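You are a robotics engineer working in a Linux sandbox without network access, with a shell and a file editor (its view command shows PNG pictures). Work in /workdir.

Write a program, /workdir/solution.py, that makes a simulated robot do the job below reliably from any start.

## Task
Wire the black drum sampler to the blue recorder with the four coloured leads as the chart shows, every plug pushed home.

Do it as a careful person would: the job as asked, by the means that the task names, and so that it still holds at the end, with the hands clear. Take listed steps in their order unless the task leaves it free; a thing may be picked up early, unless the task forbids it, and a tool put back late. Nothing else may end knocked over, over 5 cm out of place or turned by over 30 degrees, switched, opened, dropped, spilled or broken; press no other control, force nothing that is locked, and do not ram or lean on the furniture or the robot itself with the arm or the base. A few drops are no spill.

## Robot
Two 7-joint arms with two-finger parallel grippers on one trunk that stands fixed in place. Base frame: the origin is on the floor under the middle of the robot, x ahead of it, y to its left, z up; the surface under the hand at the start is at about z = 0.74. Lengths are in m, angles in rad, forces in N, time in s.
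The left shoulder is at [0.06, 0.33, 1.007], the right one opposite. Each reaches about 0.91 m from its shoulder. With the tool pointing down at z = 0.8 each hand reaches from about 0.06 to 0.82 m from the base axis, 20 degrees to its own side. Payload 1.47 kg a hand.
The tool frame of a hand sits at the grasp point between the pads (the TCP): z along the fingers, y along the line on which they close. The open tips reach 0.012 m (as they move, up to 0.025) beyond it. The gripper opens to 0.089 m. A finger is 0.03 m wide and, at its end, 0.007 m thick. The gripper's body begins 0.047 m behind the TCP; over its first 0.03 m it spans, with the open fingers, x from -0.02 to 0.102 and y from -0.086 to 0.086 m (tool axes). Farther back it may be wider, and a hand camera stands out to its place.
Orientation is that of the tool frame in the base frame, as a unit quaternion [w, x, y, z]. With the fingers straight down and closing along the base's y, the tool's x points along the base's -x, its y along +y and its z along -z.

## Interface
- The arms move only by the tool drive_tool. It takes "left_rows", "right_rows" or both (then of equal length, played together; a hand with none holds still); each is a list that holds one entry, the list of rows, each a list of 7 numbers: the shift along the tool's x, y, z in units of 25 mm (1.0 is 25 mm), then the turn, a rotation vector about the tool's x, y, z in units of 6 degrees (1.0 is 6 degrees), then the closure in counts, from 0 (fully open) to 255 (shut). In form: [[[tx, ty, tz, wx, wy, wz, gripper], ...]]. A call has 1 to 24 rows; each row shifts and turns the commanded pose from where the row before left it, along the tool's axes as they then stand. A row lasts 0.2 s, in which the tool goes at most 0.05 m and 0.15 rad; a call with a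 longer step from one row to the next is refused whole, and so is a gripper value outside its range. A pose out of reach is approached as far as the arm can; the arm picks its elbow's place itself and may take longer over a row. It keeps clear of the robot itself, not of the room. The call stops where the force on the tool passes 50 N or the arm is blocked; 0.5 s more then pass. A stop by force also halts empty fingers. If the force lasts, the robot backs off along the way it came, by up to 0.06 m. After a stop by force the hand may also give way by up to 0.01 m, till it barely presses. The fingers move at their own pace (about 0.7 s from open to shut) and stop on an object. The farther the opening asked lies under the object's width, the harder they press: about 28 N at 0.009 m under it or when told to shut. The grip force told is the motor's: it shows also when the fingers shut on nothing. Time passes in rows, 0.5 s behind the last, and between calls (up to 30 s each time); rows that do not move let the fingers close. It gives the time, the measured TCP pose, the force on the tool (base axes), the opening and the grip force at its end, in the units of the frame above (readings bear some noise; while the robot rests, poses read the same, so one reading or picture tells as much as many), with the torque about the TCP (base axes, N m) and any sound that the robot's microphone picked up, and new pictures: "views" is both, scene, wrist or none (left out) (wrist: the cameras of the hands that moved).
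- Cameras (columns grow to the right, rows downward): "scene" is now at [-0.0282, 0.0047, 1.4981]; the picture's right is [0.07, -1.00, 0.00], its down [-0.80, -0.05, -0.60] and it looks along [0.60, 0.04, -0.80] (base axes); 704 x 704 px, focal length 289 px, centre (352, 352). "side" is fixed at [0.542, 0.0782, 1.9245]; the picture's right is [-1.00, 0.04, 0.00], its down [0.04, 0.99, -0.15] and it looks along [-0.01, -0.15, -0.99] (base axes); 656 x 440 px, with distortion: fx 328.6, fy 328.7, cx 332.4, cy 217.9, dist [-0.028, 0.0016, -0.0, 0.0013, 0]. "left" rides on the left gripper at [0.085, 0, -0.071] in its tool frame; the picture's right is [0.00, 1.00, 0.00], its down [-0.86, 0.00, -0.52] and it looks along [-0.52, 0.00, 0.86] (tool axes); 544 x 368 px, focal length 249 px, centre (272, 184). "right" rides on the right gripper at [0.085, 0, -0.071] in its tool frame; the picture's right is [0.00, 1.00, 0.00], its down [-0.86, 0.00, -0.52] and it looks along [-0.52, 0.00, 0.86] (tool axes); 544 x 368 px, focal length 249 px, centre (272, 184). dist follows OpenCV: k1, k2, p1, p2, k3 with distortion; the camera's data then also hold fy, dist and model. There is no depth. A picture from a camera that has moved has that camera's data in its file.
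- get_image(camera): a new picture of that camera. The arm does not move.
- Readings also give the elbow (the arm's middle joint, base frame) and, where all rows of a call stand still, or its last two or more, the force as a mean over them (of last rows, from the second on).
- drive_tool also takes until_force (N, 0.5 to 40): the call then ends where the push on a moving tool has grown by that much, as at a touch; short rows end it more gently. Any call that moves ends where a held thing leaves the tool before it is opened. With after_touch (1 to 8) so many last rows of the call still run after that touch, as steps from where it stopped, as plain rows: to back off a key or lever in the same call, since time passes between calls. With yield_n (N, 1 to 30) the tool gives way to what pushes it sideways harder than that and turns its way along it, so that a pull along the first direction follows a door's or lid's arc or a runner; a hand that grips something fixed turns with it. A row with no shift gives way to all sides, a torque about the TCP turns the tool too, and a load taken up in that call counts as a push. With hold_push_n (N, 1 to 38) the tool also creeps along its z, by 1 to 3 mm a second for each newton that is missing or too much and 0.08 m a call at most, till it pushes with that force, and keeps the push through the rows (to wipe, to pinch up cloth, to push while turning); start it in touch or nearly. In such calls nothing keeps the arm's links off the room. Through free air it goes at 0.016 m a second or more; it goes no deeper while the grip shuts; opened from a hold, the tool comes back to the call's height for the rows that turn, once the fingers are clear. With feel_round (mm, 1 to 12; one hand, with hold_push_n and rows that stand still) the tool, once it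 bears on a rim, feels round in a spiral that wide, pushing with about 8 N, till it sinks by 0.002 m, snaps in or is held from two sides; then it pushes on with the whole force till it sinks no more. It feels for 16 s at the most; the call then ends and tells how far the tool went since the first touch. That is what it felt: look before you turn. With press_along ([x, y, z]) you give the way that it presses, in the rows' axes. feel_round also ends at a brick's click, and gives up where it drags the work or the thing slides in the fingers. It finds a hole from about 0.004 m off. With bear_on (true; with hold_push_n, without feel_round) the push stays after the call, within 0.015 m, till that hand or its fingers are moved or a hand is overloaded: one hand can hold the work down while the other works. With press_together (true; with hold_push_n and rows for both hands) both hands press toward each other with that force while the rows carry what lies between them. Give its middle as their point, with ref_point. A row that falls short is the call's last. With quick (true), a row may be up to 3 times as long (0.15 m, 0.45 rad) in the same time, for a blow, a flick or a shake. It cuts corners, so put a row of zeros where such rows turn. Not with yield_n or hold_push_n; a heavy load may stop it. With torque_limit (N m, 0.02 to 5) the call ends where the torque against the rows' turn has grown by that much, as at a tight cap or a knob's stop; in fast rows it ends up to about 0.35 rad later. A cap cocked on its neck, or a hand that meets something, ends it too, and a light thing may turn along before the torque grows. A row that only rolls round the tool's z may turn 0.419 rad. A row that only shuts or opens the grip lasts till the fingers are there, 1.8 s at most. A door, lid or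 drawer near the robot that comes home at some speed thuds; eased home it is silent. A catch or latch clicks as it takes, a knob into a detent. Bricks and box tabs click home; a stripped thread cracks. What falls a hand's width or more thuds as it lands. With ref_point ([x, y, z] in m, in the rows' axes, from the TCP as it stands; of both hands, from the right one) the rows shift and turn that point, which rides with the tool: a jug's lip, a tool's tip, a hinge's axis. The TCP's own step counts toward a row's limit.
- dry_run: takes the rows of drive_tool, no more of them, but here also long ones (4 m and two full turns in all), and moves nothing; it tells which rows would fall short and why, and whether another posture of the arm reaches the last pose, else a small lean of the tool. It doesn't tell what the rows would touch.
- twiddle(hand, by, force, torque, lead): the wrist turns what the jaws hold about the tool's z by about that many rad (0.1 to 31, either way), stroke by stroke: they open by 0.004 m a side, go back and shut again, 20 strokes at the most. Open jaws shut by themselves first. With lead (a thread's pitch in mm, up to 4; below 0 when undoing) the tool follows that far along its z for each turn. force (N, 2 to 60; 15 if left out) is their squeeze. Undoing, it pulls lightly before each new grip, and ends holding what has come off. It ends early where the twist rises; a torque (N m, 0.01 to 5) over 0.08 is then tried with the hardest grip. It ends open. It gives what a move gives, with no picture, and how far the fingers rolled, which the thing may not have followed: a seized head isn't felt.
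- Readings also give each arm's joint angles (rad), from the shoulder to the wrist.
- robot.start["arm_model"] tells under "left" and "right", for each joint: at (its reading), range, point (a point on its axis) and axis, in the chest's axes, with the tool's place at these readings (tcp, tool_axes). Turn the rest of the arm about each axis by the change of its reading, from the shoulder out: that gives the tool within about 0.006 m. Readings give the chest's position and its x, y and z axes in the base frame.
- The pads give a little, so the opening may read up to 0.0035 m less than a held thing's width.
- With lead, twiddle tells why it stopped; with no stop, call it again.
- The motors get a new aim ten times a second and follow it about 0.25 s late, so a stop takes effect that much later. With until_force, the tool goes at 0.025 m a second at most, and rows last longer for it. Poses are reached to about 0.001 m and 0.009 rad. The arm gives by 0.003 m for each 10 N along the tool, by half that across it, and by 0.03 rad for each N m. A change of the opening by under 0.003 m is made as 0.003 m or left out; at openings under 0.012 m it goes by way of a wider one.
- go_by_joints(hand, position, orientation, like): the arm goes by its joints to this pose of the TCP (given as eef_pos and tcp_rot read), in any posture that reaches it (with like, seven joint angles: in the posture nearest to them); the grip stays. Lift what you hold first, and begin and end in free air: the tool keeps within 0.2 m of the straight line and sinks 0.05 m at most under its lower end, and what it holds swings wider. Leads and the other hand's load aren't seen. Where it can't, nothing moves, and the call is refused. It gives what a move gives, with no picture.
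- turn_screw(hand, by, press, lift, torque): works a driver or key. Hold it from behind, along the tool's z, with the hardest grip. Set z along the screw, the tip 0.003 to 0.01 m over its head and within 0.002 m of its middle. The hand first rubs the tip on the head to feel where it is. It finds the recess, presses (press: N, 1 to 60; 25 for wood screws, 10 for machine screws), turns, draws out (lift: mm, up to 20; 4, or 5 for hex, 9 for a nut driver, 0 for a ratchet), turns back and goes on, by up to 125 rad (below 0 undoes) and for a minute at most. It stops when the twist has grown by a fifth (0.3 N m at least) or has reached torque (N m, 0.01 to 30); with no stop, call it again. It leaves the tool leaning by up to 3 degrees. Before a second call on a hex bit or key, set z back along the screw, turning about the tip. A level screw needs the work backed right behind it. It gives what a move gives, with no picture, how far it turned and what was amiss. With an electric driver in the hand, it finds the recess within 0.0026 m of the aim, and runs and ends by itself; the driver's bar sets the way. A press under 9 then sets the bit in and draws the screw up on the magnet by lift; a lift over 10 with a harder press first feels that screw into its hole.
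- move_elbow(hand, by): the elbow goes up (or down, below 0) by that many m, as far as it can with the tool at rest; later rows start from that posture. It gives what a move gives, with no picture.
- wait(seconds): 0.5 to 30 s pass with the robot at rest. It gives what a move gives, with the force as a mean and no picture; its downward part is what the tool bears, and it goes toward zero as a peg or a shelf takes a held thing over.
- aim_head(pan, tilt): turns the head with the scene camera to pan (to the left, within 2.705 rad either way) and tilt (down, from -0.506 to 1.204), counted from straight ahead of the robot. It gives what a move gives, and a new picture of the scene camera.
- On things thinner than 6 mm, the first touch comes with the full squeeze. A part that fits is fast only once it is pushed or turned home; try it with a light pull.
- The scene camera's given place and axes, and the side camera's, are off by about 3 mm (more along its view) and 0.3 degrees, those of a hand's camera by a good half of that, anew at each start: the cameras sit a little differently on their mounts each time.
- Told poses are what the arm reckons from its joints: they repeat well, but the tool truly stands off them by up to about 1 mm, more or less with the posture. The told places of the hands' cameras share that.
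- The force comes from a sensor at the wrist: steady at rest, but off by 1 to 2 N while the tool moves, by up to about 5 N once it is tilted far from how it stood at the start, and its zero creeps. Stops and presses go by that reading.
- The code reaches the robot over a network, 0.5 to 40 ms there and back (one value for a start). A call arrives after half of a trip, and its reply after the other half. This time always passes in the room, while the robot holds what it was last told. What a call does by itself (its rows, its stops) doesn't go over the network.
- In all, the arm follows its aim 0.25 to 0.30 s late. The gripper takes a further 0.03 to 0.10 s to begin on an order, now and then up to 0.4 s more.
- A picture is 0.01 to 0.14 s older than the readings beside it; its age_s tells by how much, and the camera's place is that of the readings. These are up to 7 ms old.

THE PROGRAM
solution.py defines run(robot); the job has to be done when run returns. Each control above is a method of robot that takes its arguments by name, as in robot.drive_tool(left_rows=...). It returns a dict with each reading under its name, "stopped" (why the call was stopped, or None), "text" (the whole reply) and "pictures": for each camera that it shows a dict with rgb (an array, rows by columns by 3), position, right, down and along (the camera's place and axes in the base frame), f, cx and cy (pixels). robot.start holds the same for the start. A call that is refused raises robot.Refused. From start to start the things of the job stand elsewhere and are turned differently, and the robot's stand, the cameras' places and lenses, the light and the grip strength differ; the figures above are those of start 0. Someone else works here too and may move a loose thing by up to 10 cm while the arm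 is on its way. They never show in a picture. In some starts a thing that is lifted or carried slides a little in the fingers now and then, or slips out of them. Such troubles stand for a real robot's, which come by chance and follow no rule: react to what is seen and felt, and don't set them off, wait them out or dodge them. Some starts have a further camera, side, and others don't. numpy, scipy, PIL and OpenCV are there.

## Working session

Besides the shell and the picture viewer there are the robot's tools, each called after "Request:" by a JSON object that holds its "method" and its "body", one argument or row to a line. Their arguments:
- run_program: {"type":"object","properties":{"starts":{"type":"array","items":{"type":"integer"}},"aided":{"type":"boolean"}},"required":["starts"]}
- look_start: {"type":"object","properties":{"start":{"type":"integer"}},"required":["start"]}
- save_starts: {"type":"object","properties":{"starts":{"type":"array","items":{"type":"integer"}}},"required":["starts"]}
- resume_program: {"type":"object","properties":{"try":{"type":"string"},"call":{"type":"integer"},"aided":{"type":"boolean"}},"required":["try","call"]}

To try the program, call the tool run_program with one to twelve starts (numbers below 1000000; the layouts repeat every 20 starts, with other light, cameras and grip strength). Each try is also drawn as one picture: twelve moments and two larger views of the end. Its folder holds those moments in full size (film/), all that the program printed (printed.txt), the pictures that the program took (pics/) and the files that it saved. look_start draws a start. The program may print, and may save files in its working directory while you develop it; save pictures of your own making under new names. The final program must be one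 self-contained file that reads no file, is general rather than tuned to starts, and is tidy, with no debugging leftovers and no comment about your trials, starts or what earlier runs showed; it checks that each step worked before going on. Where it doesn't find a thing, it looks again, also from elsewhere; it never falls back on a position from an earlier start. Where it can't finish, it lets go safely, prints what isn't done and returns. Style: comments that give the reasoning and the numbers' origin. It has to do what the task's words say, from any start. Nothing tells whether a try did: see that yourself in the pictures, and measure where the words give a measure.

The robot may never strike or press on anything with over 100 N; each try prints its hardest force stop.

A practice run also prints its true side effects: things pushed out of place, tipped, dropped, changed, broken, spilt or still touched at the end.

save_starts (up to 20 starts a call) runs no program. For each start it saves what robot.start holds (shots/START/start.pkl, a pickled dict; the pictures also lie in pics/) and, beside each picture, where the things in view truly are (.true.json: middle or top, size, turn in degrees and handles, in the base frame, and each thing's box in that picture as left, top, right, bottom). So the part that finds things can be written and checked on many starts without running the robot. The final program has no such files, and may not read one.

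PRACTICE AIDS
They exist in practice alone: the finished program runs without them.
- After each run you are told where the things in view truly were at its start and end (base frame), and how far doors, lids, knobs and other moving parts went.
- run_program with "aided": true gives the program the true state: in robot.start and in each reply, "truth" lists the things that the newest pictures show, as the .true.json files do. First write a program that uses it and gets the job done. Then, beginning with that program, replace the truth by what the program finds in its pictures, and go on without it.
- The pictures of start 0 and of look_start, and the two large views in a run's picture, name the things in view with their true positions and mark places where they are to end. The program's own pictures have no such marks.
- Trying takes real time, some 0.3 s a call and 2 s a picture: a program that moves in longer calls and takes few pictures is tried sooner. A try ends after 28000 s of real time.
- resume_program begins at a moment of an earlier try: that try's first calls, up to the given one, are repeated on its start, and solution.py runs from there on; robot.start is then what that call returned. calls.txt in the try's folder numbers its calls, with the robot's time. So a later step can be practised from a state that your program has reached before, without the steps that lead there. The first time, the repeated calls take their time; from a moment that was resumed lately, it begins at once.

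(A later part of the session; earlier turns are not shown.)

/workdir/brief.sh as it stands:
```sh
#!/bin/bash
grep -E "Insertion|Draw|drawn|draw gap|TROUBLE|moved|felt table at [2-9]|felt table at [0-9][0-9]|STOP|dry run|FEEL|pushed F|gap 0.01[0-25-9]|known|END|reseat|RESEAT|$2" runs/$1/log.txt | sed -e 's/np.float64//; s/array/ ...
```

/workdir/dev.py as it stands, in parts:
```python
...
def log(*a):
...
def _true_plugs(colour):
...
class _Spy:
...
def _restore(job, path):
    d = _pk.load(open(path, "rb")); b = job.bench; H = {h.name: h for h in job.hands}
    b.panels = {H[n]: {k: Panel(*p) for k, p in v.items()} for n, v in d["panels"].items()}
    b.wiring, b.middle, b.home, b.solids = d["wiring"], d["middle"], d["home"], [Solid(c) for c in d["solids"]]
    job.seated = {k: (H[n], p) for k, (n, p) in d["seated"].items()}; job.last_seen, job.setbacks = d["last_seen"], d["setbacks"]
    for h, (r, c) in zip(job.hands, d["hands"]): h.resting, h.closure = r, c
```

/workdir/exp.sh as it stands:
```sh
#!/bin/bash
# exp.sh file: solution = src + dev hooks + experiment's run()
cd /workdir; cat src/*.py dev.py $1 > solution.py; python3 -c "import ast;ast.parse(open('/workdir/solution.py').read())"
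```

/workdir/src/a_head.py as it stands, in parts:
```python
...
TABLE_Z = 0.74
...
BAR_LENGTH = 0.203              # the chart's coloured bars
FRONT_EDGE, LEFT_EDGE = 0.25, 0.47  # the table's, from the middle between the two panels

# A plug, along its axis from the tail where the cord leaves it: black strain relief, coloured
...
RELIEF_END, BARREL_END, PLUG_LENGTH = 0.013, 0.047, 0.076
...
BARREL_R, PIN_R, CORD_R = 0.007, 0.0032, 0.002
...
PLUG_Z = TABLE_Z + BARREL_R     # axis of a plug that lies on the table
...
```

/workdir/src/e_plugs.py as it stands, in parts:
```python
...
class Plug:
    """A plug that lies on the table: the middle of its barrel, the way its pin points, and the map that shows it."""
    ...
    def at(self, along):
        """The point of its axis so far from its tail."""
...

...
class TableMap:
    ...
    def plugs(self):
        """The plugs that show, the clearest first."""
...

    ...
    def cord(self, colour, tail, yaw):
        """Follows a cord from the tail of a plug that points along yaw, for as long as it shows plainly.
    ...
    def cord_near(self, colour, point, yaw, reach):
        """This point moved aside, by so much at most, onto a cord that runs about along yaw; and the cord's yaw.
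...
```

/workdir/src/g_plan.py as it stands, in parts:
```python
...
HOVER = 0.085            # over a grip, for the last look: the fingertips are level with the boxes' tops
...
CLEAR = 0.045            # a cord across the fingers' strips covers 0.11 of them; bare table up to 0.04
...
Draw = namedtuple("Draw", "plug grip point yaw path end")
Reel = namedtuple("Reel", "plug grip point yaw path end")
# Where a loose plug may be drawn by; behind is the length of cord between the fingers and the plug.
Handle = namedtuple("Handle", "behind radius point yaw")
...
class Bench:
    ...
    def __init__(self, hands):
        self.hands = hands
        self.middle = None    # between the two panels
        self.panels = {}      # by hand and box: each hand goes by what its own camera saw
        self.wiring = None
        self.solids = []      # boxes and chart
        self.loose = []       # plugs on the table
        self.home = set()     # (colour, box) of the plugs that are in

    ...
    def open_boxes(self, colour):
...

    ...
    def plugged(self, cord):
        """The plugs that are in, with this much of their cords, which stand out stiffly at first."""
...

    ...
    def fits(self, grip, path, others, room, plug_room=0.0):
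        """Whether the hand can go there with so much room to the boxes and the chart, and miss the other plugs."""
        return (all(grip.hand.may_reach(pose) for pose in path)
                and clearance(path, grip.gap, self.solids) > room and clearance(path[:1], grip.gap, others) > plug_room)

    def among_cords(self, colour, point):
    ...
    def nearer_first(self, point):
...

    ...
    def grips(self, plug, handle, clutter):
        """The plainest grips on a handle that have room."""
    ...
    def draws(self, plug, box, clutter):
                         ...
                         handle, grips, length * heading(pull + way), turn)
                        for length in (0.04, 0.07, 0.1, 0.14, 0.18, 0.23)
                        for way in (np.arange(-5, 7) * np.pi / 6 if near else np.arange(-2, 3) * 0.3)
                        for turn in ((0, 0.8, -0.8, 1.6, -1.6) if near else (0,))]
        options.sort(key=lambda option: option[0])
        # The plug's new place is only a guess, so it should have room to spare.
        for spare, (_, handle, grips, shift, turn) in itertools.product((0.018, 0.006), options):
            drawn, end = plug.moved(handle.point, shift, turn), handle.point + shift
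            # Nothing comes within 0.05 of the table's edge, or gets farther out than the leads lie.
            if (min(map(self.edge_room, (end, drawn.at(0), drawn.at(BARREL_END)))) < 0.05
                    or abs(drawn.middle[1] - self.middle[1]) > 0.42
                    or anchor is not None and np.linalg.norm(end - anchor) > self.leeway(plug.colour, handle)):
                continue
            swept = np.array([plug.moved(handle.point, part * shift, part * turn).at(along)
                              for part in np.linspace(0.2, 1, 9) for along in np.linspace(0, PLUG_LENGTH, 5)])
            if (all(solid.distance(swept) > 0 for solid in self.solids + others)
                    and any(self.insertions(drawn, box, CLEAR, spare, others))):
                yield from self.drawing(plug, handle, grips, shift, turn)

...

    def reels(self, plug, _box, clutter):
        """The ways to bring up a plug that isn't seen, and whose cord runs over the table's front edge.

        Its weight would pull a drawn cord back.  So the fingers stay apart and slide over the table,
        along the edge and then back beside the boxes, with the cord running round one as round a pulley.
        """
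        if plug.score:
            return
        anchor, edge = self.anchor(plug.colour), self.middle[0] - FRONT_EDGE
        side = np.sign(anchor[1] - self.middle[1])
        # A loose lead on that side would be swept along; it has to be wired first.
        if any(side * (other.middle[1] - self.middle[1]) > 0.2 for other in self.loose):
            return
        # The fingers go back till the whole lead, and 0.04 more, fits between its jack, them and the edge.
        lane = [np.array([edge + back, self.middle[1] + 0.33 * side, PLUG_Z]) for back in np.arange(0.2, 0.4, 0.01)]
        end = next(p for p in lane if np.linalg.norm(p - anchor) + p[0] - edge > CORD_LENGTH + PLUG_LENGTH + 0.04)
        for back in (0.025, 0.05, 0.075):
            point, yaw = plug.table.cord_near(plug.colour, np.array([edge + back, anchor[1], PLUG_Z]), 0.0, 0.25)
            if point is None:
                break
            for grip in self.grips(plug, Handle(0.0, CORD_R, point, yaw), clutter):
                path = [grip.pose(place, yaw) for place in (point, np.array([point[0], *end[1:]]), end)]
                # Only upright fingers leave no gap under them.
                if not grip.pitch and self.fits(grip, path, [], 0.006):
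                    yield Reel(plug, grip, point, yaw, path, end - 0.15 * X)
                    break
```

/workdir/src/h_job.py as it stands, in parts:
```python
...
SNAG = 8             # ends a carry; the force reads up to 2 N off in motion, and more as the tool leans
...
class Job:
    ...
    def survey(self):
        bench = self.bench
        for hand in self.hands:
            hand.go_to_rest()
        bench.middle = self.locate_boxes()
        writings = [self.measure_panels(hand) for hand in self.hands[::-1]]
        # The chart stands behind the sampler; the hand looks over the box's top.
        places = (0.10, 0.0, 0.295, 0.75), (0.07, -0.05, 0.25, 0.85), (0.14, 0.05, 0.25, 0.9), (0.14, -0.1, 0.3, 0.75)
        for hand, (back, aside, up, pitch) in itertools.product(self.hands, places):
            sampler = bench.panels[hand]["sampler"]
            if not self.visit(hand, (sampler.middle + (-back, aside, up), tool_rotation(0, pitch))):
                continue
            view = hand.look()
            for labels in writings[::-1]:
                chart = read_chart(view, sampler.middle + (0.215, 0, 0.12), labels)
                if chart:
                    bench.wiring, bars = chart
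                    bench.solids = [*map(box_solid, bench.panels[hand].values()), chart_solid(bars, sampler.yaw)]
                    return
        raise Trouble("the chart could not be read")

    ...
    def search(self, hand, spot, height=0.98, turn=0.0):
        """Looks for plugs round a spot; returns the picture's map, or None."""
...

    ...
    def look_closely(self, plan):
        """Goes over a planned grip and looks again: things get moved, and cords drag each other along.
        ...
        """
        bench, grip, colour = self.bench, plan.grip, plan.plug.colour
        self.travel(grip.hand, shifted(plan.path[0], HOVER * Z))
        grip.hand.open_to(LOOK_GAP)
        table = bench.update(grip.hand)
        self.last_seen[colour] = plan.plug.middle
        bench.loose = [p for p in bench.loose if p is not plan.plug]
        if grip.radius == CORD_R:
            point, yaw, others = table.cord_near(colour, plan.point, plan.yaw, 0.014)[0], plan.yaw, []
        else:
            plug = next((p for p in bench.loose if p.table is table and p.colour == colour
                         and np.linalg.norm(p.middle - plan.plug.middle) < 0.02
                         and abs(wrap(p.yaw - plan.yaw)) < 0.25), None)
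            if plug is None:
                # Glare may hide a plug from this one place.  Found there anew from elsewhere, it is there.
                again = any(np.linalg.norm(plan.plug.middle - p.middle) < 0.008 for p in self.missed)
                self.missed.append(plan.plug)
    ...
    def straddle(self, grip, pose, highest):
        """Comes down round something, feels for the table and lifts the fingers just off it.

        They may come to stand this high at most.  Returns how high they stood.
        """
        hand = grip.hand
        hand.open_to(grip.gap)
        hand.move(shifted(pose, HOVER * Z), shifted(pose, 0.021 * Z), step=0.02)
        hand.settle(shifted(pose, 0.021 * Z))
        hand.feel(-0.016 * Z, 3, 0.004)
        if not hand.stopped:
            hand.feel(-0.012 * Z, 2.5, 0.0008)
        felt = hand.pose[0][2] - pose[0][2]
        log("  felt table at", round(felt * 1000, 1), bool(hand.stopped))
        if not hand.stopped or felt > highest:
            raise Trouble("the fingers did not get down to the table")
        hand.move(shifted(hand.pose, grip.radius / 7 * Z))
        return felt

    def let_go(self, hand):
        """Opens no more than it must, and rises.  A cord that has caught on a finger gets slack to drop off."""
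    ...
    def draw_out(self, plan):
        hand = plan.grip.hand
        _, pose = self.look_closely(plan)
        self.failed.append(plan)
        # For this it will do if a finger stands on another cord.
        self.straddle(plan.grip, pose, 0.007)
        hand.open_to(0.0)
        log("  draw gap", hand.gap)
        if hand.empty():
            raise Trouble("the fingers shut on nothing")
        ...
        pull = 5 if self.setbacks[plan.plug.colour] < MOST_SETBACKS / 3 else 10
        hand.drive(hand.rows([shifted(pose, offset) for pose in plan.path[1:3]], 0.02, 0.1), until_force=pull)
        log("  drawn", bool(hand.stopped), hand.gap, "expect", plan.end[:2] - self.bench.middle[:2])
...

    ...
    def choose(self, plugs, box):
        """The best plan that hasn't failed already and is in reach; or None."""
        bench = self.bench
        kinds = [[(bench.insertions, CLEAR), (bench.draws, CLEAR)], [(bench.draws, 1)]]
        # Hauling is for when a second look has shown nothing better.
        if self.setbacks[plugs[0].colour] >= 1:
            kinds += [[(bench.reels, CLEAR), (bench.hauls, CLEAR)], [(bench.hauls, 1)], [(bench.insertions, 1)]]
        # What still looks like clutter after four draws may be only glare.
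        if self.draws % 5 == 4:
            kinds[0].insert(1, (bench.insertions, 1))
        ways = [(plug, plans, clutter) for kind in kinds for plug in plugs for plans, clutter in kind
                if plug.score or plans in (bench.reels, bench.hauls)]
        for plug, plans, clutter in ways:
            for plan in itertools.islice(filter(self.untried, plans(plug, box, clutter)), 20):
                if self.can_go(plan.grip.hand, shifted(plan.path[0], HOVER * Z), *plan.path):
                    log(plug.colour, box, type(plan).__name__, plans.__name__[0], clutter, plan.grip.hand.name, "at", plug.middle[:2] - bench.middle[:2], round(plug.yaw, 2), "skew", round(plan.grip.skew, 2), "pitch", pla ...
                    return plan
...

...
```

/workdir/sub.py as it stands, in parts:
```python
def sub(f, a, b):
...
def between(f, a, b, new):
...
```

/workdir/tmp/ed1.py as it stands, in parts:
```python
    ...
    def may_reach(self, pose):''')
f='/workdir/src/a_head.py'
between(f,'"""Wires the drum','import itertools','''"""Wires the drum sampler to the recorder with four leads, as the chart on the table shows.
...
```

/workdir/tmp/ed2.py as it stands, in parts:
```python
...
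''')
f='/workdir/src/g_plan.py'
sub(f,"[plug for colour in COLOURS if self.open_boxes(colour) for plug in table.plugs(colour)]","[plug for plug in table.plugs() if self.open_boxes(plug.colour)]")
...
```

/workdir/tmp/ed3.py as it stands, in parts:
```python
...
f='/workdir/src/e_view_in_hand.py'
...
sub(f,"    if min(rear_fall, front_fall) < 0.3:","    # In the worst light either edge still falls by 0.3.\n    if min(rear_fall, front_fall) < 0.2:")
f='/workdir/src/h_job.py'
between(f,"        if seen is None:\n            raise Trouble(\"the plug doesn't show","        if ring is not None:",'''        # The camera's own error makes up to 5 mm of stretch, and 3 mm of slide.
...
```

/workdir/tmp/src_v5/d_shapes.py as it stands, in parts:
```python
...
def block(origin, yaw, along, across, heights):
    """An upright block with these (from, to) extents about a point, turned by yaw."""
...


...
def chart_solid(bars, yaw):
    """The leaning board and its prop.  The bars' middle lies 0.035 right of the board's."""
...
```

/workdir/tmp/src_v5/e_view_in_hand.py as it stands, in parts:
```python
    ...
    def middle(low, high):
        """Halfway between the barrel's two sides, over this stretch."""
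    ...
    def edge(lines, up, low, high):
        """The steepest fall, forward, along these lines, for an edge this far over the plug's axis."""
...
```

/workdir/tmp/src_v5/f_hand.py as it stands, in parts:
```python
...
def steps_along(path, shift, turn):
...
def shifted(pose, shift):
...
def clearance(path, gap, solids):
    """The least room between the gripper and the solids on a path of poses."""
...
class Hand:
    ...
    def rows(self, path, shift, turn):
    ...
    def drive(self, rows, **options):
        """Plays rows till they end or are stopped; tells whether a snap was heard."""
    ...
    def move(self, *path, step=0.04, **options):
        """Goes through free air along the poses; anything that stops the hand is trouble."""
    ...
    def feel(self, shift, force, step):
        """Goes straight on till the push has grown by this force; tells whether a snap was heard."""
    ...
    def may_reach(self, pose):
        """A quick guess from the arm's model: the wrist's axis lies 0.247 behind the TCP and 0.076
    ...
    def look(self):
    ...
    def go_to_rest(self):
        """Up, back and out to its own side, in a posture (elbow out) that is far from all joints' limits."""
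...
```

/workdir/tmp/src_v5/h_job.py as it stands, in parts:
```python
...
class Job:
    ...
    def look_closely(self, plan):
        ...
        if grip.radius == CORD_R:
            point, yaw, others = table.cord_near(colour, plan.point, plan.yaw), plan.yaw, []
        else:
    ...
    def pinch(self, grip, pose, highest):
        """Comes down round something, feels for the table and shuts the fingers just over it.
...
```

```bash
cd /workdir && for s in 0 3 6; do echo "== $s"; ./brief.sh 033_start$s "HUNG|Reel|reeled|HOOKED" | grep -vE " Ins |known|END" | cut -c1-125 | head -24; done
```

```text
== 0
 299.5 #188 yellow recorder Draw d right at [ 0.165 -0.249] -0.59 skew 0.35 pitch 0.14 along 0.067 
 318.5 #199   draw gap 0.0065
 323.7 #200   drawn False 0.0065 expect [ 0.183 -0.333]
 399.9 #225 TROUBLE the right hand did not get where it should: stopped in row 1 (right hand): the force on the tool changed 
 489.1 #279 TROUBLE no way was found to take the plug
 501.7 #287 TROUBLE no way was found to take the plug
 511.0 #292 TROUBLE no way was found to take the plug
 519.5 #298 yellow sampler Draw h right at [-0.019 -0.096] -1.22 along -0.034 
 535.8 #306   draw gap 0.0027
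 538.1 #307   drawn True 0.0027 expect [ 0.028 -0.318]
 550.6 #315 yellow sampler Draw h right at [-0.018 -0.095] -1.22 along -0.069 
 564.7 #323   draw gap 0.0027
 577.9 #324   drawn False 0.0027 expect [ 0.05  -0.332]
 633.0 #348 HUNG yellow anchor [-0.047 -0.045 -0.001] full 2
 730.9 #428 yellow sampler Draw h right at [-0.197 -0.045] -3.14 along 0.063 
 744.4 #438   draw gap 0.0034
 748.1 #439   drawn True 0.0034 expect [-0.04  -0.198]
 846.8 #521 yellow sampler Draw h right at [-0.197 -0.045] -3.14 along 0.046 
 860.4 #529   draw gap 0.003
 864.0 #530   drawn True 0.003 expect [-0.055 -0.175]
1094.4 #691 yellow sampler Reel r right at [-0.197 -0.045] -3.14 along 0.058 
1114.4 #700   reeled True [-0.224 -0.189 -0.019] [ 0.7 -0.1  0. ]
1214.9 #781 yellow sampler Reel r right at [-0.197 -0.045] -3.14 along 0.058 
1231.3 #789   reeled True [-0.224 -0.242 -0.02 ] [0.1 0.4 0.2]
== 3
 399.2 #249 HUNG red anchor [-0.046  0.165 -0.002] full 2
 488.1 #329 red recorder Reel r left at [-0.196  0.165] -3.14 along 0.034 
 497.3 #335   felt table at 4.2 True
 497.3 #335 TROUBLE the fingers did not get down to the table
 594.4 #417 red recorder Reel r left at [-0.196  0.165] -3.14 along 0.009 
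 613.4 #428   reeled True [-0.173  0.283 -0.019] [ 3.2 -4.   0.7]
 620.4 #430   HOOKED [0.405 0.281 0.882] [ 4.3 -3.8 -3. ]
 712.6 #512 red recorder Reel r left at [-0.196  0.165] -3.14 along 0.034 
 727.5 #520   reeled True [-0.198  0.301 -0.019] [ 3.6 -3.9  0.9]
 731.8 #522   HOOKED [0.39  0.298 0.824] [ 5.6 -4.9 -1.6]
 737.8 #525   HOOKED [0.37  0.27  0.847] [ 5.4 -2.5 -2.1]
 832.9 #607 red recorder Reel r left at [-0.196  0.165] -3.14 skew -0.35 pitch 0 along 0.059 
 849.2 #617   reeled True [-0.222  0.282 -0.018] [ 1.7 -1.9  1. ]
1076.2 #777 red recorder Reel r left at [-0.196  0.165] -3.14 along 0.059 
1091.2 #788   reeled True [-0.221  0.28  -0.018] [ 0.6 -0.4  0.9]
1186.7 #869 red recorder Reel r left at [-0.196  0.165] -3.14 along 0.059 
1199.7 #877   reeled True [-0.221  0.29  -0.018] [ 1.3 -1.   1.4]
1298.4 #958 red recorder Reel r left at [-0.196  0.165] -3.14 along 0.034 
1312.9 #967   reeled True [-0.199  0.31  -0.02 ] [ 1.4 -1.6  1.3]
1411.3 #1048 red recorder Reel r left at [-0.196  0.165] -3.14 skew -0.35 pitch 0 along 0.059 
1433.7 #1056   reeled True [-0.014  0.33  -0.021] [-0.4 -0.1  1. ]
1536.6 #1137 red recorder Reel r left at [-0.196  0.165] -3.14 skew -0.35 pitch 0 along 0.059 
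1555.2 #1146   reeled True [-0.159  0.33  -0.021] [ 0.  -0.4  0.8]
1660.3 #1227 red recorder Reel r left at [-0.196  0.165] -3.14 along 0.034 
== 6
 188.8 #128   felt table at 9.3 True
 188.8 #128 TROUBLE the fingers did not get down to the table
 203.9 #136 yellow recorder Draw d right at [ 0.116 -0.254] -0.14 along 0.067 
 217.9 #146   draw gap 0.0061
 221.7 #147   drawn False 0.0061 expect [ 0.185 -0.264]
 326.2 #203 TROUBLE the left hand did not get where it should: stopped in row 14 (left hand): the force on the tool changed b
 424.2 #287 red recorder Draw h left at [-0.197  0.165] -3.14 along 0.066 
 435.9 #295   draw gap 0.0036
 448.4 #296   drawn True 0.0036 expect [-0.051  0.36 ]
 546.1 #378 red recorder Draw h left at [-0.197  0.165] -3.14 along 0.047 
 558.0 #386   draw gap 0.0032
 565.3 #387   drawn True 0.0032 expect [-0.071  0.262]
 669.0 #471 red recorder Draw h right at [-0.197  0.165] -3.14 along 0.050 
 683.9 #479   draw gap 0.0032
 690.9 #480   drawn False 0.0032 expect [-0.07   0.244]
1066.7 #721 red recorder Draw h right at [-0.197  0.165] -3.14 along 0.052 
1081.0 #729   draw gap 0.0032
1088.3 #730   drawn False 0.0032 expect [-0.068  0.246]
1198.1 #816 red recorder Draw h right at [-0.197  0.165] -3.14 along 0.048 
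1212.5 #824   draw gap 0.0032
1219.3 #825   drawn False 0.0032 expect [-0.072  0.241]
1334.6 #911 red recorder Draw h right at [-0.197  0.165] -3.14 along 0.047 
1351.4 #922   draw gap 0.0032
1358.2 #923   drawn False 0.0032 expect [-0.073  0.239]
```

```bash
cd /workdir && ./brief.sh 033_start2 "seen-true" | sed -n '/^ 5[3-9]/p' | cut -c1-140; python3 pic.py 033_start2 tmp/m.png 3 0.9 578 599 625 671 677 703; ls runs/033_start2/film
```

```text
 542.2 #350 white recorder Draw d right at [ 0.129 -0.28 ] -0.02 along 0.024 
 545.2 #352   seen-true along -0.0 across -0.2 z 0.0 yaw -5.3 tilt 90 score 0.92
 553.1 #358   felt table at 4.7 True
 555.0 #360   draw gap 0.0141
 557.6 #361   drawn False 0.0141 expect [ 0.164 -0.26 ]
 569.1 #369 white recorder Ins i right at [ 0.165 -0.258] -0.03 along 0.024 0.0
 572.4 #371   seen-true along 0.4 across 1.9 z 0.0 yaw -0.2 tilt 90 score 1.00
 581.0 #378   felt table at 4.6 True
 581.0 #378 TROUBLE the fingers did not get down to the table
 596.1 #386 white recorder Draw d right at [ 0.164 -0.259] -0.03 along 0.024 
 599.0 #388   seen-true along 0.5 across 1.7 z 0.0 yaw -0.4 tilt 90 score 1.00
00_0s.png
01_33s.png
02_73s.png
03_121s.png
04_188s.png
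05_267s.png
06_386s.png
07_541s.png
08_708s.png
09_880s.png
10_1031s.png
11_1157s.png
```

View /workdir/tmp/m.png

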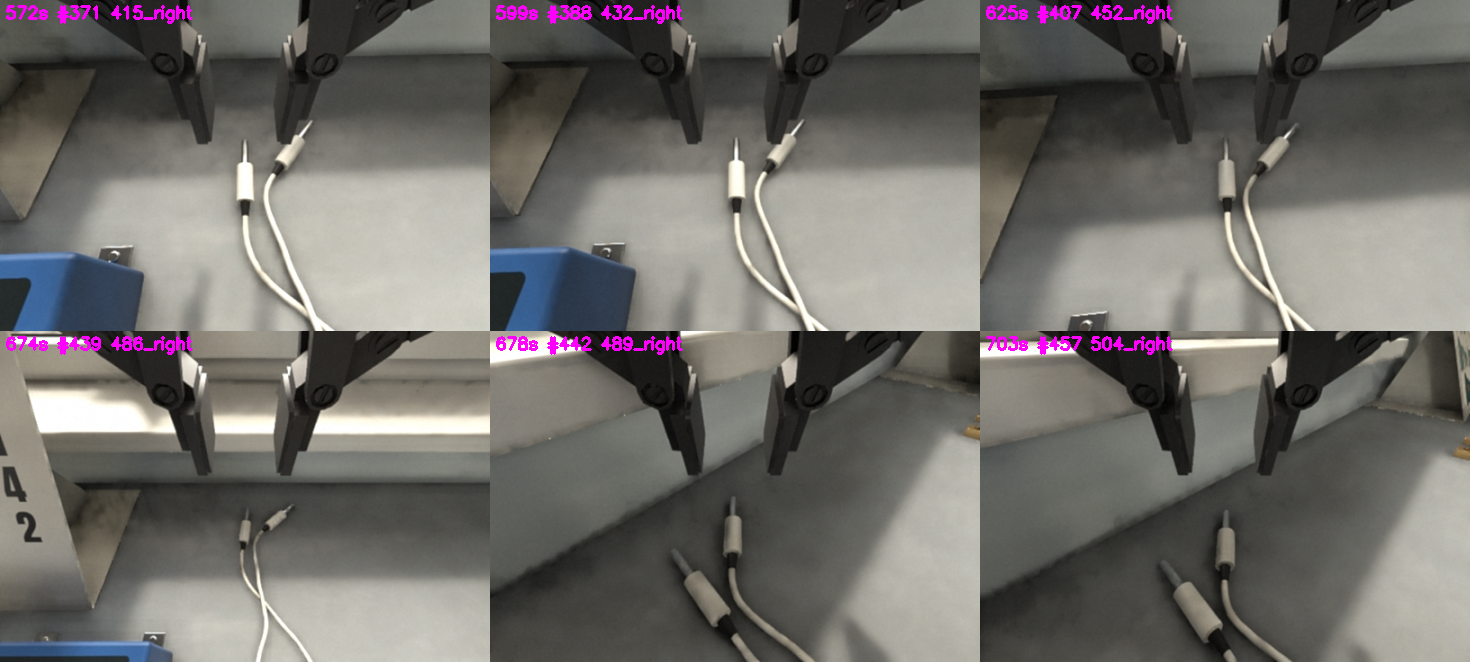

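```bash
cd /workdir && cat src/d_shapes.py | sed -n 1,62p && cat runs/033_start2/pics/486_right.json | head -c 700; echo; ls shots | head -30 | tr '\n' ' '; python3 - <<'E'
import json, glob, numpy as np, cv2
# overlay candidate lines (x behind the panels, z) on hand pictures
def load(f):
    d = json.load(open(f[:-4] + '.json')); return cv2.imread(f), d
def proj(d, P):
    q = P - np.array(d['position']); z = q @ np.array(d['along'])
    return np.stack([d['cx'] + d['f'] * (q @ np.array(d['right'])) / z, d['cy'] + d['f'] * (q @ np.array(d['down'])) / z], -1)
ims = []
for n in ('486_right', '489_right'):
    im, d = load(f'runs/033_start2/pics/{n}.png'); im = cv2.resize(im, None, fx=1.5, fy=1.5)
    for (x, z), c in (((0.36, 0.74), (0, 0, 255)), ((0.31, 0.85), (0, 255, 0)), ((0.31, 0.88), (255, 0, 0))):
        P = np.array([[0.54 + x, y, z] for y in np.linspace(-0.7, -0.1, 30)])
        for u in proj(d, P) * 1.5: cv2.circle(im, tuple(int(v) for v in u), 2, c, -1)
    ims.append(im[::-1, ::-1])
cv2.imwrite('tmp/m.png', np.hstack(ims))
E
```

```text
# ---------------------------------------------------------------------------------------------
# Shapes that the gripper keeps clear of, and that hide parts of a picture

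class Solid:
    """A convex body, given by its corners."""

    def __init__(self, corners):
        self.corners = np.array(corners)
        self.faces = ConvexHull(self.corners).equations

    def distance(self, points):
        """How far the nearest of the points stays outside (a little more, near a corner)."""
        return (points @ self.faces[:, :3].T + self.faces[:, 3]).max(1).min()


def block(origin, yaw, along, across, heights):
    """An upright block with these (from, to) extents about a point, turned by yaw."""
    return Solid([origin + a * heading(yaw) + b * heading(yaw + np.pi / 2) + h * Z
                  for a in along for b in across for h in heights])


def box_solid(panel):
    return block(panel.middle * (1, 1, 0), panel.yaw, (0, BOX_DEPTH), (-BOX_WIDTH / 2, BOX_WIDTH / 2),
                 (TABLE_Z, BOX_TOP))


def chart_solid(bars, yaw):
    """The leaning board and its prop.  The bars' middle lies 0.035 right of the board's."""
    slope = np.tan(CHART_LEAN)
    foot = bars + 0.035 * heading(yaw + np.pi / 2) - (bars[2] - TABLE_Z) * (Z + slope * heading(yaw))
    outline = (0, 0), (slope * CHART_HEIGHT, CHART_HEIGHT), (0.19, 0)
    return Solid([foot + a * heading(yaw) + h * Z + side * CHART_WIDTH / 2 * heading(yaw + np.pi / 2)
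                  for a, h in outline for side in (-1, 1)])


def finger_sections(gap):
    """(z, inner y, outer y) along a finger in the tool's frame, from its tip to its knuckle."""
    tip = TIP_Z - 0.012 * ramp(gap, 0.035, 0.089)
    widths = (0.0, 0.007), (0.018, 0.007), (0.022, 0.010), (0.036, 0.011), (0.042, 0.018), (0.054, 0.033)
    return [(tip - up, gap / 2, gap / 2 + width) for up, width in widths]


def gripper_points(gap):
    """Points all over the outside of the gripper, its camera and the wrist, in the tool's frame."""
    points = [(x, side * y, z) for z, inner, outer in finger_sections(gap)
              for x in (-FINGER_HALF, 0, FINGER_HALF) for y in (inner, outer) for side in (-1, 1)]
    # The body's figures are the task's; with the fingers nearly shut its links stand in to 0.06.
    half = max(0.06, gap / 2 + 0.042)
    for z in (-0.047, -0.06, -0.08, -0.11):
        points += [(x, y, z) for x in (-0.02, 0, 0.02) for y in np.linspace(-half, half, 7)]
        points += [(x, y, z) for x in (0.04, 0.06, 0.08, 0.102) for y in np.linspace(-0.045, 0.045, 5)]
    points += [(0.048 * np.cos(a), 0.048 * np.sin(a), z)
               for a in np.arange(0, 2 * np.pi, np.pi / 6) for z in np.arange(-0.09, -0.3, -0.03)]
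    return np.array(points)


def finger_solids(position, rotation, gap):
    """The two fingers of a hand in this pose."""
    return [Solid([position + rotation @ (x, side * y, z) for z, inner, outer in finger_sections(gap)
                   for x in (-FINGER_HALF, FINGER_HALF) for y in (inner, outer)]) for side in (-1, 1)]


{"position": [0.6123, -0.3132, 1.0353], "right": [0.0036, 1.0, -0.0007], "down": [0.7657, -0.0023, 0.6433], "along": [0.6433, -0.0029, -0.7657], "f": 249.4, "cx": 272.0, "cy": 184.0, "age_s": 0.024}
0 1 10 1000 1001 1002 1003 1004 1005 1006 1007 1008 1009 1010 1011 1012 1013 1014 1015 1016 1017 1018 1019 1020 1021 1022 1023 1024 1025 1026 
```

View /workdir/tmp/m.png

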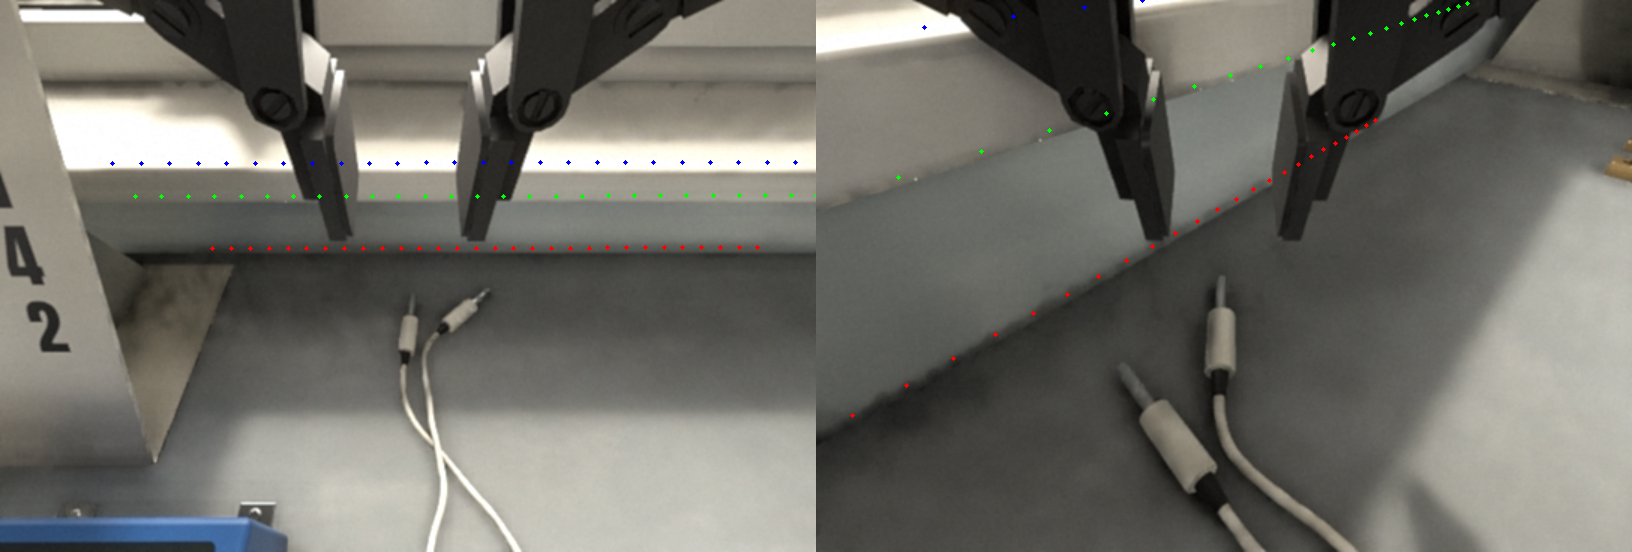

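```bash
cd /workdir && ls runs/033_start3/state*.pkl | tr '\n' ' ' | sed 's#runs/033_start3/##g' && cat > tmp/mont.py <<'E'
import glob, cv2, numpy as np, sys, os
run, n, cols, sc = sys.argv[1], int(sys.argv[2]), int(sys.argv[3]), float(sys.argv[4])
fs = sorted((f for f in glob.glob(f'/workdir/runs/{run}/pics/*.png') if '/000_' not in f), key=lambda f: int(os.path.basename(f).split('_')[0]))[-n:]
def ld(f):
    im = cv2.imread(f)
    im = im[::-1, ::-1] if im.shape[:2] == (368, 544) else cv2.resize(im[200:470, 150:550], (544, 368))
    return cv2.resize(im, None, fx=sc, fy=sc, interpolation=cv2.INTER_AREA)
ims = [ld(f) for f in fs]
while len(ims) % cols: ims.append(ims[0]*0)
cv2.imwrite('/workdir/tmp/m.png', np.vstack([np.hstack(ims[i:i+cols]) for i in range(0, len(ims), cols)]))
E
cat > tmp/e23.py <<'E'
def run(robot):
    job = Job(_Spy(robot)); _restore(job, "/workdir/runs/033_start3/state0249.pkl"); b = job.bench
    job.setbacks["red"] = 2
    anchor = b.anchor("red")
    table = job.search(job.hands[0], anchor - 0.08 * X)
    plug = Plug("red", anchor - 0.15 * X, np.pi, table); b.loose = []
    plan = list(b.reels(plug, None, CLEAR))[1]
    hand = plan.grip.hand
    _, pose = job.look_closely(plan)
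    job.straddle(plan.grip, pose, 0.0025)
    offset = (hand.pose[0][2] + 0.0007 - pose[0][2]) * Z
    for p in steps_along([shifted(q, offset) for q in plan.path], 0.05, 1):
        hand.drive(hand.rows([p], 0.02, 0.1), until_force=SNAG); hand.look()
        log(bool(hand.stopped), hand.pose[0] - b.middle, hand.force, [t["centre"] - b.middle for t in _true_plugs("red")])
        if hand.stopped: break
E
./exp.sh tmp/e23.py
```

```text
state0038.pkl state0078.pkl state0116.pkl state0151.pkl state0195.pkl state0229.pkl state0249.pkl state0338.pkl state0433.pkl state0528.pkl state0619.pkl state0659.pkl state0697.pkl state0790.pkl state0879.pkl state0969.pkl state1058.pkl state1148.pkl state1240.pkl state1331.pkl 
```

Request:
{"method": "resume_program", "body": {
  "try": "033_start3",
  "call": 249,
  "aided": true
}}

```text
start 3: the program ran to its end; ended at 437 s after 32 calls; force stops 0; side effects: red lead is still touched; picture: runs/034_start3/film.png
truly, at the start (base frame, m): red lead middle [0.452, 0.474, 0.741]; red plug middle [0.59, 0.421, 0.747], turned -122.0 degrees; red plug middle [0.56, 0.374, 0.747], turned -122.0 degrees; yellow lead middle [0.452, -0.198, 0.743]; yellow plug middle [0.597, -0.225, 0.747], turned -111.0 degrees; yellow plug middle [0.576, -0.277, 0.747], turned -111.0 degrees; green lead middle [0.521, 0.335, 0.743]; green plug middle [0.666, 0.315, 0.747], turned -109.0 degrees; green plug middle [0.648, 0.262, 0.747], turned -109.0 degrees; white lead middle [0.476, -0.388, 0.743]; white plug middle [0.617, -0.346, 0.747], turned -84.0 degrees; white plug middle [0.622, -0.402, 0.747], turned -84.0 degrees; wiring chart middle [0.827, 0.096, 0.873], turned -91.0 degrees
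truly, at the end (base frame, m): red lead middle [0.513, 0.284, 0.759]; red plug middle [0.583, 0.166, 0.785], turned -91.0 degrees; red plug middle [0.313, 0.31, 0.733], turned 82.0 degrees; yellow lead middle [0.533, 0.074, 0.759]; yellow plug middle [0.583, 0.125, 0.785], turned -90.0 degrees; yellow plug middle [0.583, -0.045, 0.785], turned -90.0 degrees; green lead middle [0.483, -0.042, 0.763]; green plug middle [0.583, -0.165, 0.785], turned -90.0 degrees; green plug middle [0.583, 0.085, 0.785], turned -90.0 degrees; white lead middle [0.476, -0.388, 0.743]; white plug middle [0.617, -0.346, 0.747], turned -84.0 degrees; white plug middle [0.622, -0.402, 0.747], turned -84.0 degrees; black pickup middle [0.466, -0.66, 0.755], turned -90.0 degrees; wiring chart middle [0.827, 0.096, 0.873], turned -91.0 degrees; gold pickup middle [0.466, -0.75, 0.755], turned -90.0 degrees; pickup ring middle [0.576, -0.66, 0.744], turned -90.0 degrees
```

```bash
cd /workdir && cut -c1-170 runs/034_start3/log.txt; python3 tmp/mont.py 034_start3 8 4 0.65
```

```text
   0.0 #0 /workdir/runs/034_start3
 406.9 #6   clutter 0.0 0.0
 416.4 #13   felt table at 0.9 True
 419.4 #16 False [-0.174  0.204 -0.02 ] [-0.2  0.3 -0.2] [array([-0.008,  0.163, -0.002]), array([-0.233,  0.191, -0.296])]
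 421.6 #18 False [-0.175  0.244 -0.019] [ 2.1 -2.2  0.7] [array([-0.008,  0.164, -0.002]), array([-0.253,  0.212, -0.277])]
 423.9 #20 False [-0.175  0.289 -0.021] [ 1.2 -2.1  0.5] [array([-0.008,  0.164, -0.002]), array([-0.232,  0.247, -0.243])]
 426.2 #22 False [-0.175  0.329 -0.02 ] [ 1.6 -3.6  0.4] [array([-0.008,  0.164, -0.002]), array([-0.257,  0.279, -0.214])]
 428.5 #24 False [-0.133  0.332 -0.021] [-0.5  0.3 -0.1] [array([-0.008,  0.164, -0.002]), array([-0.283,  0.303, -0.166])]
 430.8 #26 False [-0.09   0.329 -0.021] [-0.5  0.3  0.1] [array([-0.008,  0.163, -0.002]), array([-0.267,  0.314, -0.124])]
 433.1 #28 False [-0.047  0.33  -0.02 ] [-0.3  0.4  0. ] [array([-0.008,  0.163, -0.002]), array([-0.243,  0.314, -0.105])]
 435.4 #30 False [-0.008  0.33  -0.021] [-4.6 -0.4  0.1] [array([-0.008,  0.164, -0.002]), array([-0.278,  0.308, -0.051])]
 436.5 #32 True [-0.005  0.329 -0.021] [-2.8 -0.2  0.1] [array([-0.008,  0.164, -0.002]), array([-0.278,  0.308, -0.054])]
```

View /workdir/tmp/m.png

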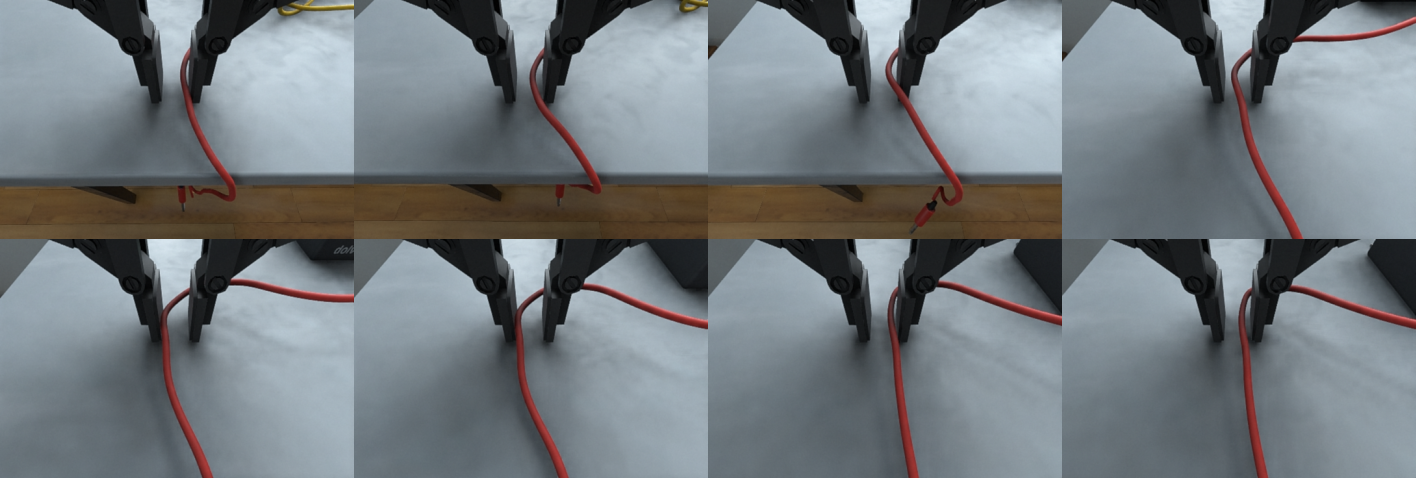

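```bash
cd /workdir && cp tmp/src_v5/h_job.py src/h_job.py && python3 - <<'E'
from sub import *
sub('src/g_plan.py', '''Reel = namedtuple("Reel", "plug grip point yaw path end")
''', '')
between('src/g_plan.py', '    def reels(self, plug, _box, clutter):', None, '''    def hoists(self, plug, _box, clutter):
        """The ways to bring up a plug that isn't seen, and whose cord runs over the table's front edge.

        Drawn along the table, it would catch on the edge or slide back.  So the cord is taken near the
        edge and swung up over the plug that is in, then down toward the open table beside the boxes.
        """
        anchor = self.anchor(plug.colour)
        for inside in (0.025, 0.045) if not plug.score else ():
            near_edge = np.array([self.middle[0] - FRONT_EDGE + inside, anchor[1], PLUG_Z])
            point, yaw = plug.table.cord_near(plug.colour, near_edge, 0.0, 0.25)
            if point is None:
                break
            side = np.sign(anchor[1] - self.middle[1])
            ways = np.array([(-1, 0.2 * side, 1), (0.15, 0.3 * side, 1), (0.1, side, 0.8), (-0.15, side, 0)])
            # The cord's bends at the plug and at the fingers take up 0.025 of it.
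            radius = min(np.linalg.norm(point - anchor) - 0.025, 0.18)
            arc = anchor + radius * ways / np.linalg.norm(ways, axis=1, keepdims=True)
            for grip in self.grips(plug, Handle(0.0, CORD_R, point, yaw), clutter):
                start, end = grip.pose(point, yaw), grip.pose(arc[-1], yaw)
                path = [start, *(shifted(start, place - point) for place in arc), end, shifted(end, HOVER * Z)]
                if self.fits(grip, path, [], 0.006) and clearance(path, grip.gap, self.plugged(0.0)) > 0:
                    yield Draw(plug, grip, point, yaw, path, anchor - 0.08 * X)
                    break

''')
sub('src/h_job.py', "table.cord_near(colour, plan.point, plan.yaw), plan.yaw, []", "table.cord_near(colour, plan.point, plan.yaw, 0.014)[0], plan.yaw, []")
sub('src/h_job.py', "for pose in plan.path[1:3]], 0.02, 0.1)", "for pose in plan.path[1:-2]], 0.02, 0.1)")
sub('src/h_job.py', '''        kinds = [[(bench.insertions, CLEAR), (bench.draws, CLEAR)], [(bench.draws, 1)]]
        # Hauling is for when a second look has shown nothing better.
        if self.setbacks[plugs[0].colour] >= 1:
            kinds += [[(bench.hauls, CLEAR)], [(bench.hauls, 1)], [(bench.insertions, 1)]]
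        # What still looks like clutter after four draws may be only glare.
        if self.draws % 5 == 4:
            kinds[0].insert(1, (bench.insertions, 1))
        ways = [(plug, plans, clutter) for kind in kinds for plug in plugs for plans, clutter in kind
                if plug.score or plans == bench.hauls]
''', '''        kinds = [[(bench.insertions, CLEAR), (bench.draws, CLEAR)], [(bench.draws, 1)]]
        # Hauling is for when a second look has shown nothing better.
        if self.setbacks[plugs[0].colour] >= 1:
            kinds += [[(bench.hauls, CLEAR)], [(bench.hauls, 1)], [(bench.insertions, 1)]]
        # What still looks like clutter after four draws may be only glare.
        if self.draws % 5 == 4:
            kinds[0].insert(1, (bench.insertions, 1))
        # A plug that isn't seen can only be moved by its cord.
        if not plugs[0].score:
            kinds = [[(bench.hoists, CLEAR), (bench.hauls, CLEAR), (bench.hoists, 1), (bench.hauls, 1)]]
        ways = [(plug, plans, clutter) for kind in kinds for plug in plugs for plans, clutter in kind]
''')
sub('src/g_plan.py', "for inside in (0.025, 0.045) if not plug.score else ():", "for inside in (0.025, 0.045):")
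# the sill
sub('src/a_head.py', '''FRONT_EDGE, LEFT_EDGE = 0.25, 0.47  # the table's, from the middle between the two panels
''', '''# From the middle between the two panels: the table's edges, and the window sill that overhangs its back.
FRONT_EDGE, LEFT_EDGE = 0.25, 0.47
SILL_EDGE, SILL_TOP = 0.30, TABLE_Z + 0.14
''')
sub('src/g_plan.py', '''        """Whether the hand can go there with so much room to the boxes and the chart, and miss the other plugs."""
        return (all(grip.hand.may_reach(pose) for pose in path)
                and clearance(path, grip.gap, self.solids) > room and clearance(path[:1], grip.gap, others) > plug_room)
''', '''        """Whether the hand can go there with so much room to boxes, chart and sill, and miss the other plugs."""
        return (all(grip.hand.may_reach(pose) for pose in path)
                and clearance(path, grip.gap, [*self.solids, self.sill]) > room
                and clearance(path[:1], grip.gap, others) > plug_room)
''')
sub('src/g_plan.py', '''        self.solids = []      # boxes and chart
''', '''        self.solids = []      # boxes and chart
        self.sill = None
''')
sub('src/h_job.py', '''chart_solid(bars, sampler.yaw)]
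''', '''chart_solid(bars, sampler.yaw)]
                    bench.sill = block(bench.middle * (1, 1, 0), 0.0, (SILL_EDGE, 1), (-1, 1), (TABLE_Z, SILL_TOP))
''')
sub('src/g_plan.py', '''            # Nothing comes within 0.05 of the table's edge, or gets farther out than the leads lie.
            if (min(map(self.edge_room, (end, drawn.at(0), drawn.at(BARREL_END)))) < 0.05
                    or abs(drawn.middle[1] - self.middle[1]) > 0.42
''', '''            # Nothing comes within 0.05 of the table's edge, or gets farther back or out than the leads lie.
            if (min(map(self.edge_room, (end, drawn.at(0), drawn.at(BARREL_END)))) < 0.05
                    or drawn.middle[0] - self.middle[0] > 0.2 or abs(drawn.middle[1] - self.middle[1]) > 0.42
''')
sub('src/h_job.py', '''        hand.move(shifted(pose, HOVER * Z), shifted(pose, 0.021 * Z), step=0.02)
''', '''        hand.move(shifted(pose, HOVER * Z), step=0.02)
        hand.move(shifted(pose, 0.021 * Z), step=0.02, until_force=SNAG)
''')
sub('dev.py', '''    job.seated = {k''', '''    b.sill = block(b.middle * (1, 1, 0), 0.0, (SILL_EDGE, 1), (-1, 1), (TABLE_Z, SILL_TOP))
    job.seated = {k''')
sub('src/h_job.py', "plans.__name__[0]", "plans.__name__[:2]")
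E
cat > tmp/e24.py <<'E'
import os, glob
def run(robot):
    job = Job(_Spy(robot)); b = job.bench
    s = os.getcwd().split("start")[-1]
    path, colour = {"3": ("033_start3/state0249", "red"), "0": ("033_start0/state0348", "yellow"), "67": ("031_start67/state0022", "red")}[s]
    _restore(job, "/workdir/runs/%s.pkl" % path)
    if s == "67":
        b.home = {("green", "sampler"), ("green", "recorder"), ("red", "sampler")}
        for h in job.hands: h.resting = True; h.closure = 186
    anchor = b.anchor(colour); hand = b.nearer_first(anchor)[0]
    table = job.search(hand, anchor - 0.08 * X)
    plug = Plug(colour, anchor - 0.15 * X, np.pi, table); b.loose = []
    plan = job.choose([plug], b.open_boxes(colour)[0]); hand = plan.grip.hand
    _, pose = job.look_closely(plan)
    job.pinch(plan.grip, pose, 0.007); log("gap", hand.gap)
    offset = hand.pose[0] - plan.path[0][0]
    def show():
        robot_ = job.robot; hand.look()
        log(bool(hand.stopped), hand.pose[0] - b.middle, hand.force, [t["centre"] - b.middle for t in _true_plugs(colour)])
    for p in plan.path[1:-2]:
        hand.drive(hand.rows([shifted(p, offset)], 0.02, 0.1), until_force=5); show()
        if hand.stopped: break
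    hand.feel((pose[0][2] + 0.004 - hand.pose[0][2]) * Z, 3, 0.004); show()
    job.let_go(hand); show()
    job.search(hand, plan.end); show()
    hand.go_to_rest()
E
./exp.sh tmp/e24.py; ls runs/033_start0/state034*
```

```text
runs/033_start0/state0348.pkl
```

Request:
{"method": "resume_program", "body": {
  "try": "033_start3",
  "call": 249,
  "aided": true
}}

```text
start 3: the program ran to its end; ended at 454 s after 34 calls; force stops 0; side effects: none; picture: runs/035_start3/film.png
truly, at the start (base frame, m): red lead middle [0.452, 0.474, 0.741]; red plug middle [0.59, 0.421, 0.747], turned -122.0 degrees; red plug middle [0.56, 0.374, 0.747], turned -122.0 degrees; yellow lead middle [0.452, -0.198, 0.743]; yellow plug middle [0.597, -0.225, 0.747], turned -111.0 degrees; yellow plug middle [0.576, -0.277, 0.747], turned -111.0 degrees; green lead middle [0.521, 0.335, 0.743]; green plug middle [0.666, 0.315, 0.747], turned -109.0 degrees; green plug middle [0.648, 0.262, 0.747], turned -109.0 degrees; white lead middle [0.476, -0.388, 0.743]; white plug middle [0.617, -0.346, 0.747], turned -84.0 degrees; white plug middle [0.622, -0.402, 0.747], turned -84.0 degrees; wiring chart middle [0.827, 0.096, 0.873], turned -91.0 degrees
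truly, at the end (base frame, m): red lead middle [0.469, 0.2, 0.766]; red plug middle [0.583, 0.165, 0.785], turned -90.0 degrees; red plug middle [0.338, 0.204, 0.675], turned 17.0 degrees; yellow lead middle [0.533, 0.074, 0.759]; yellow plug middle [0.583, 0.125, 0.785], turned -90.0 degrees; yellow plug middle [0.583, -0.045, 0.785], turned -90.0 degrees; green lead middle [0.483, -0.042, 0.763]; green plug middle [0.583, -0.165, 0.785], turned -90.0 degrees; green plug middle [0.583, 0.085, 0.785], turned -90.0 degrees; white lead middle [0.476, -0.388, 0.743]; white plug middle [0.617, -0.346, 0.747], turned -84.0 degrees; white plug middle [0.622, -0.402, 0.747], turned -84.0 degrees; black pickup middle [0.466, -0.66, 0.755], turned -90.0 degrees; gold pickup middle [0.466, -0.75, 0.755], turned -90.0 degrees; pickup ring middle [0.576, -0.66, 0.744], turned -90.0 degrees; pickup ring middle [0.576, -0.75, 0.744], turned -90.0 degrees
```

```bash
cd /workdir && cut -c1-170 runs/035_start3/log.txt; python3 tmp/mont.py 035_start3 8 4 0.65
```

```text
   0.0 #0 /workdir/runs/035_start3
 404.1 #5 red recorder Draw ho 0.045 left at [-0.196  0.165] -3.14 skew 0 pitch 0 along 0.039 
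 406.9 #7   clutter 0.007 0.019
 417.8 #15   felt table at 4.8 True
 420.3 #17 gap 0.0037
 426.9 #19 False [-0.143  0.18   0.118] [-0.1 -0.1 -0.6] [array([-0.008,  0.163, -0.002]), array([-0.224,  0.176, -0.11 ])]
 431.5 #21 True [-0.057  0.194  0.143] [-0.4  0.1 -1.4] [array([-0.008,  0.163, -0.002]), array([-0.253,  0.17 , -0.088])]
 440.4 #24 True [-0.056  0.194 -0.   ] [0.  0.1 1.9] [array([-0.008,  0.163, -0.002]), array([-0.255,  0.207, -0.112])]
 446.9 #27 False [-0.057  0.194  0.123] [0.2 0.3 0. ] [array([-0.008,  0.163, -0.002]), array([-0.252,  0.199, -0.112])]
 449.5 #32 False [-0.127  0.165  0.193] [0.  0.3 0.2] [array([-0.008,  0.163, -0.002]), array([-0.253,  0.202, -0.112])]
```

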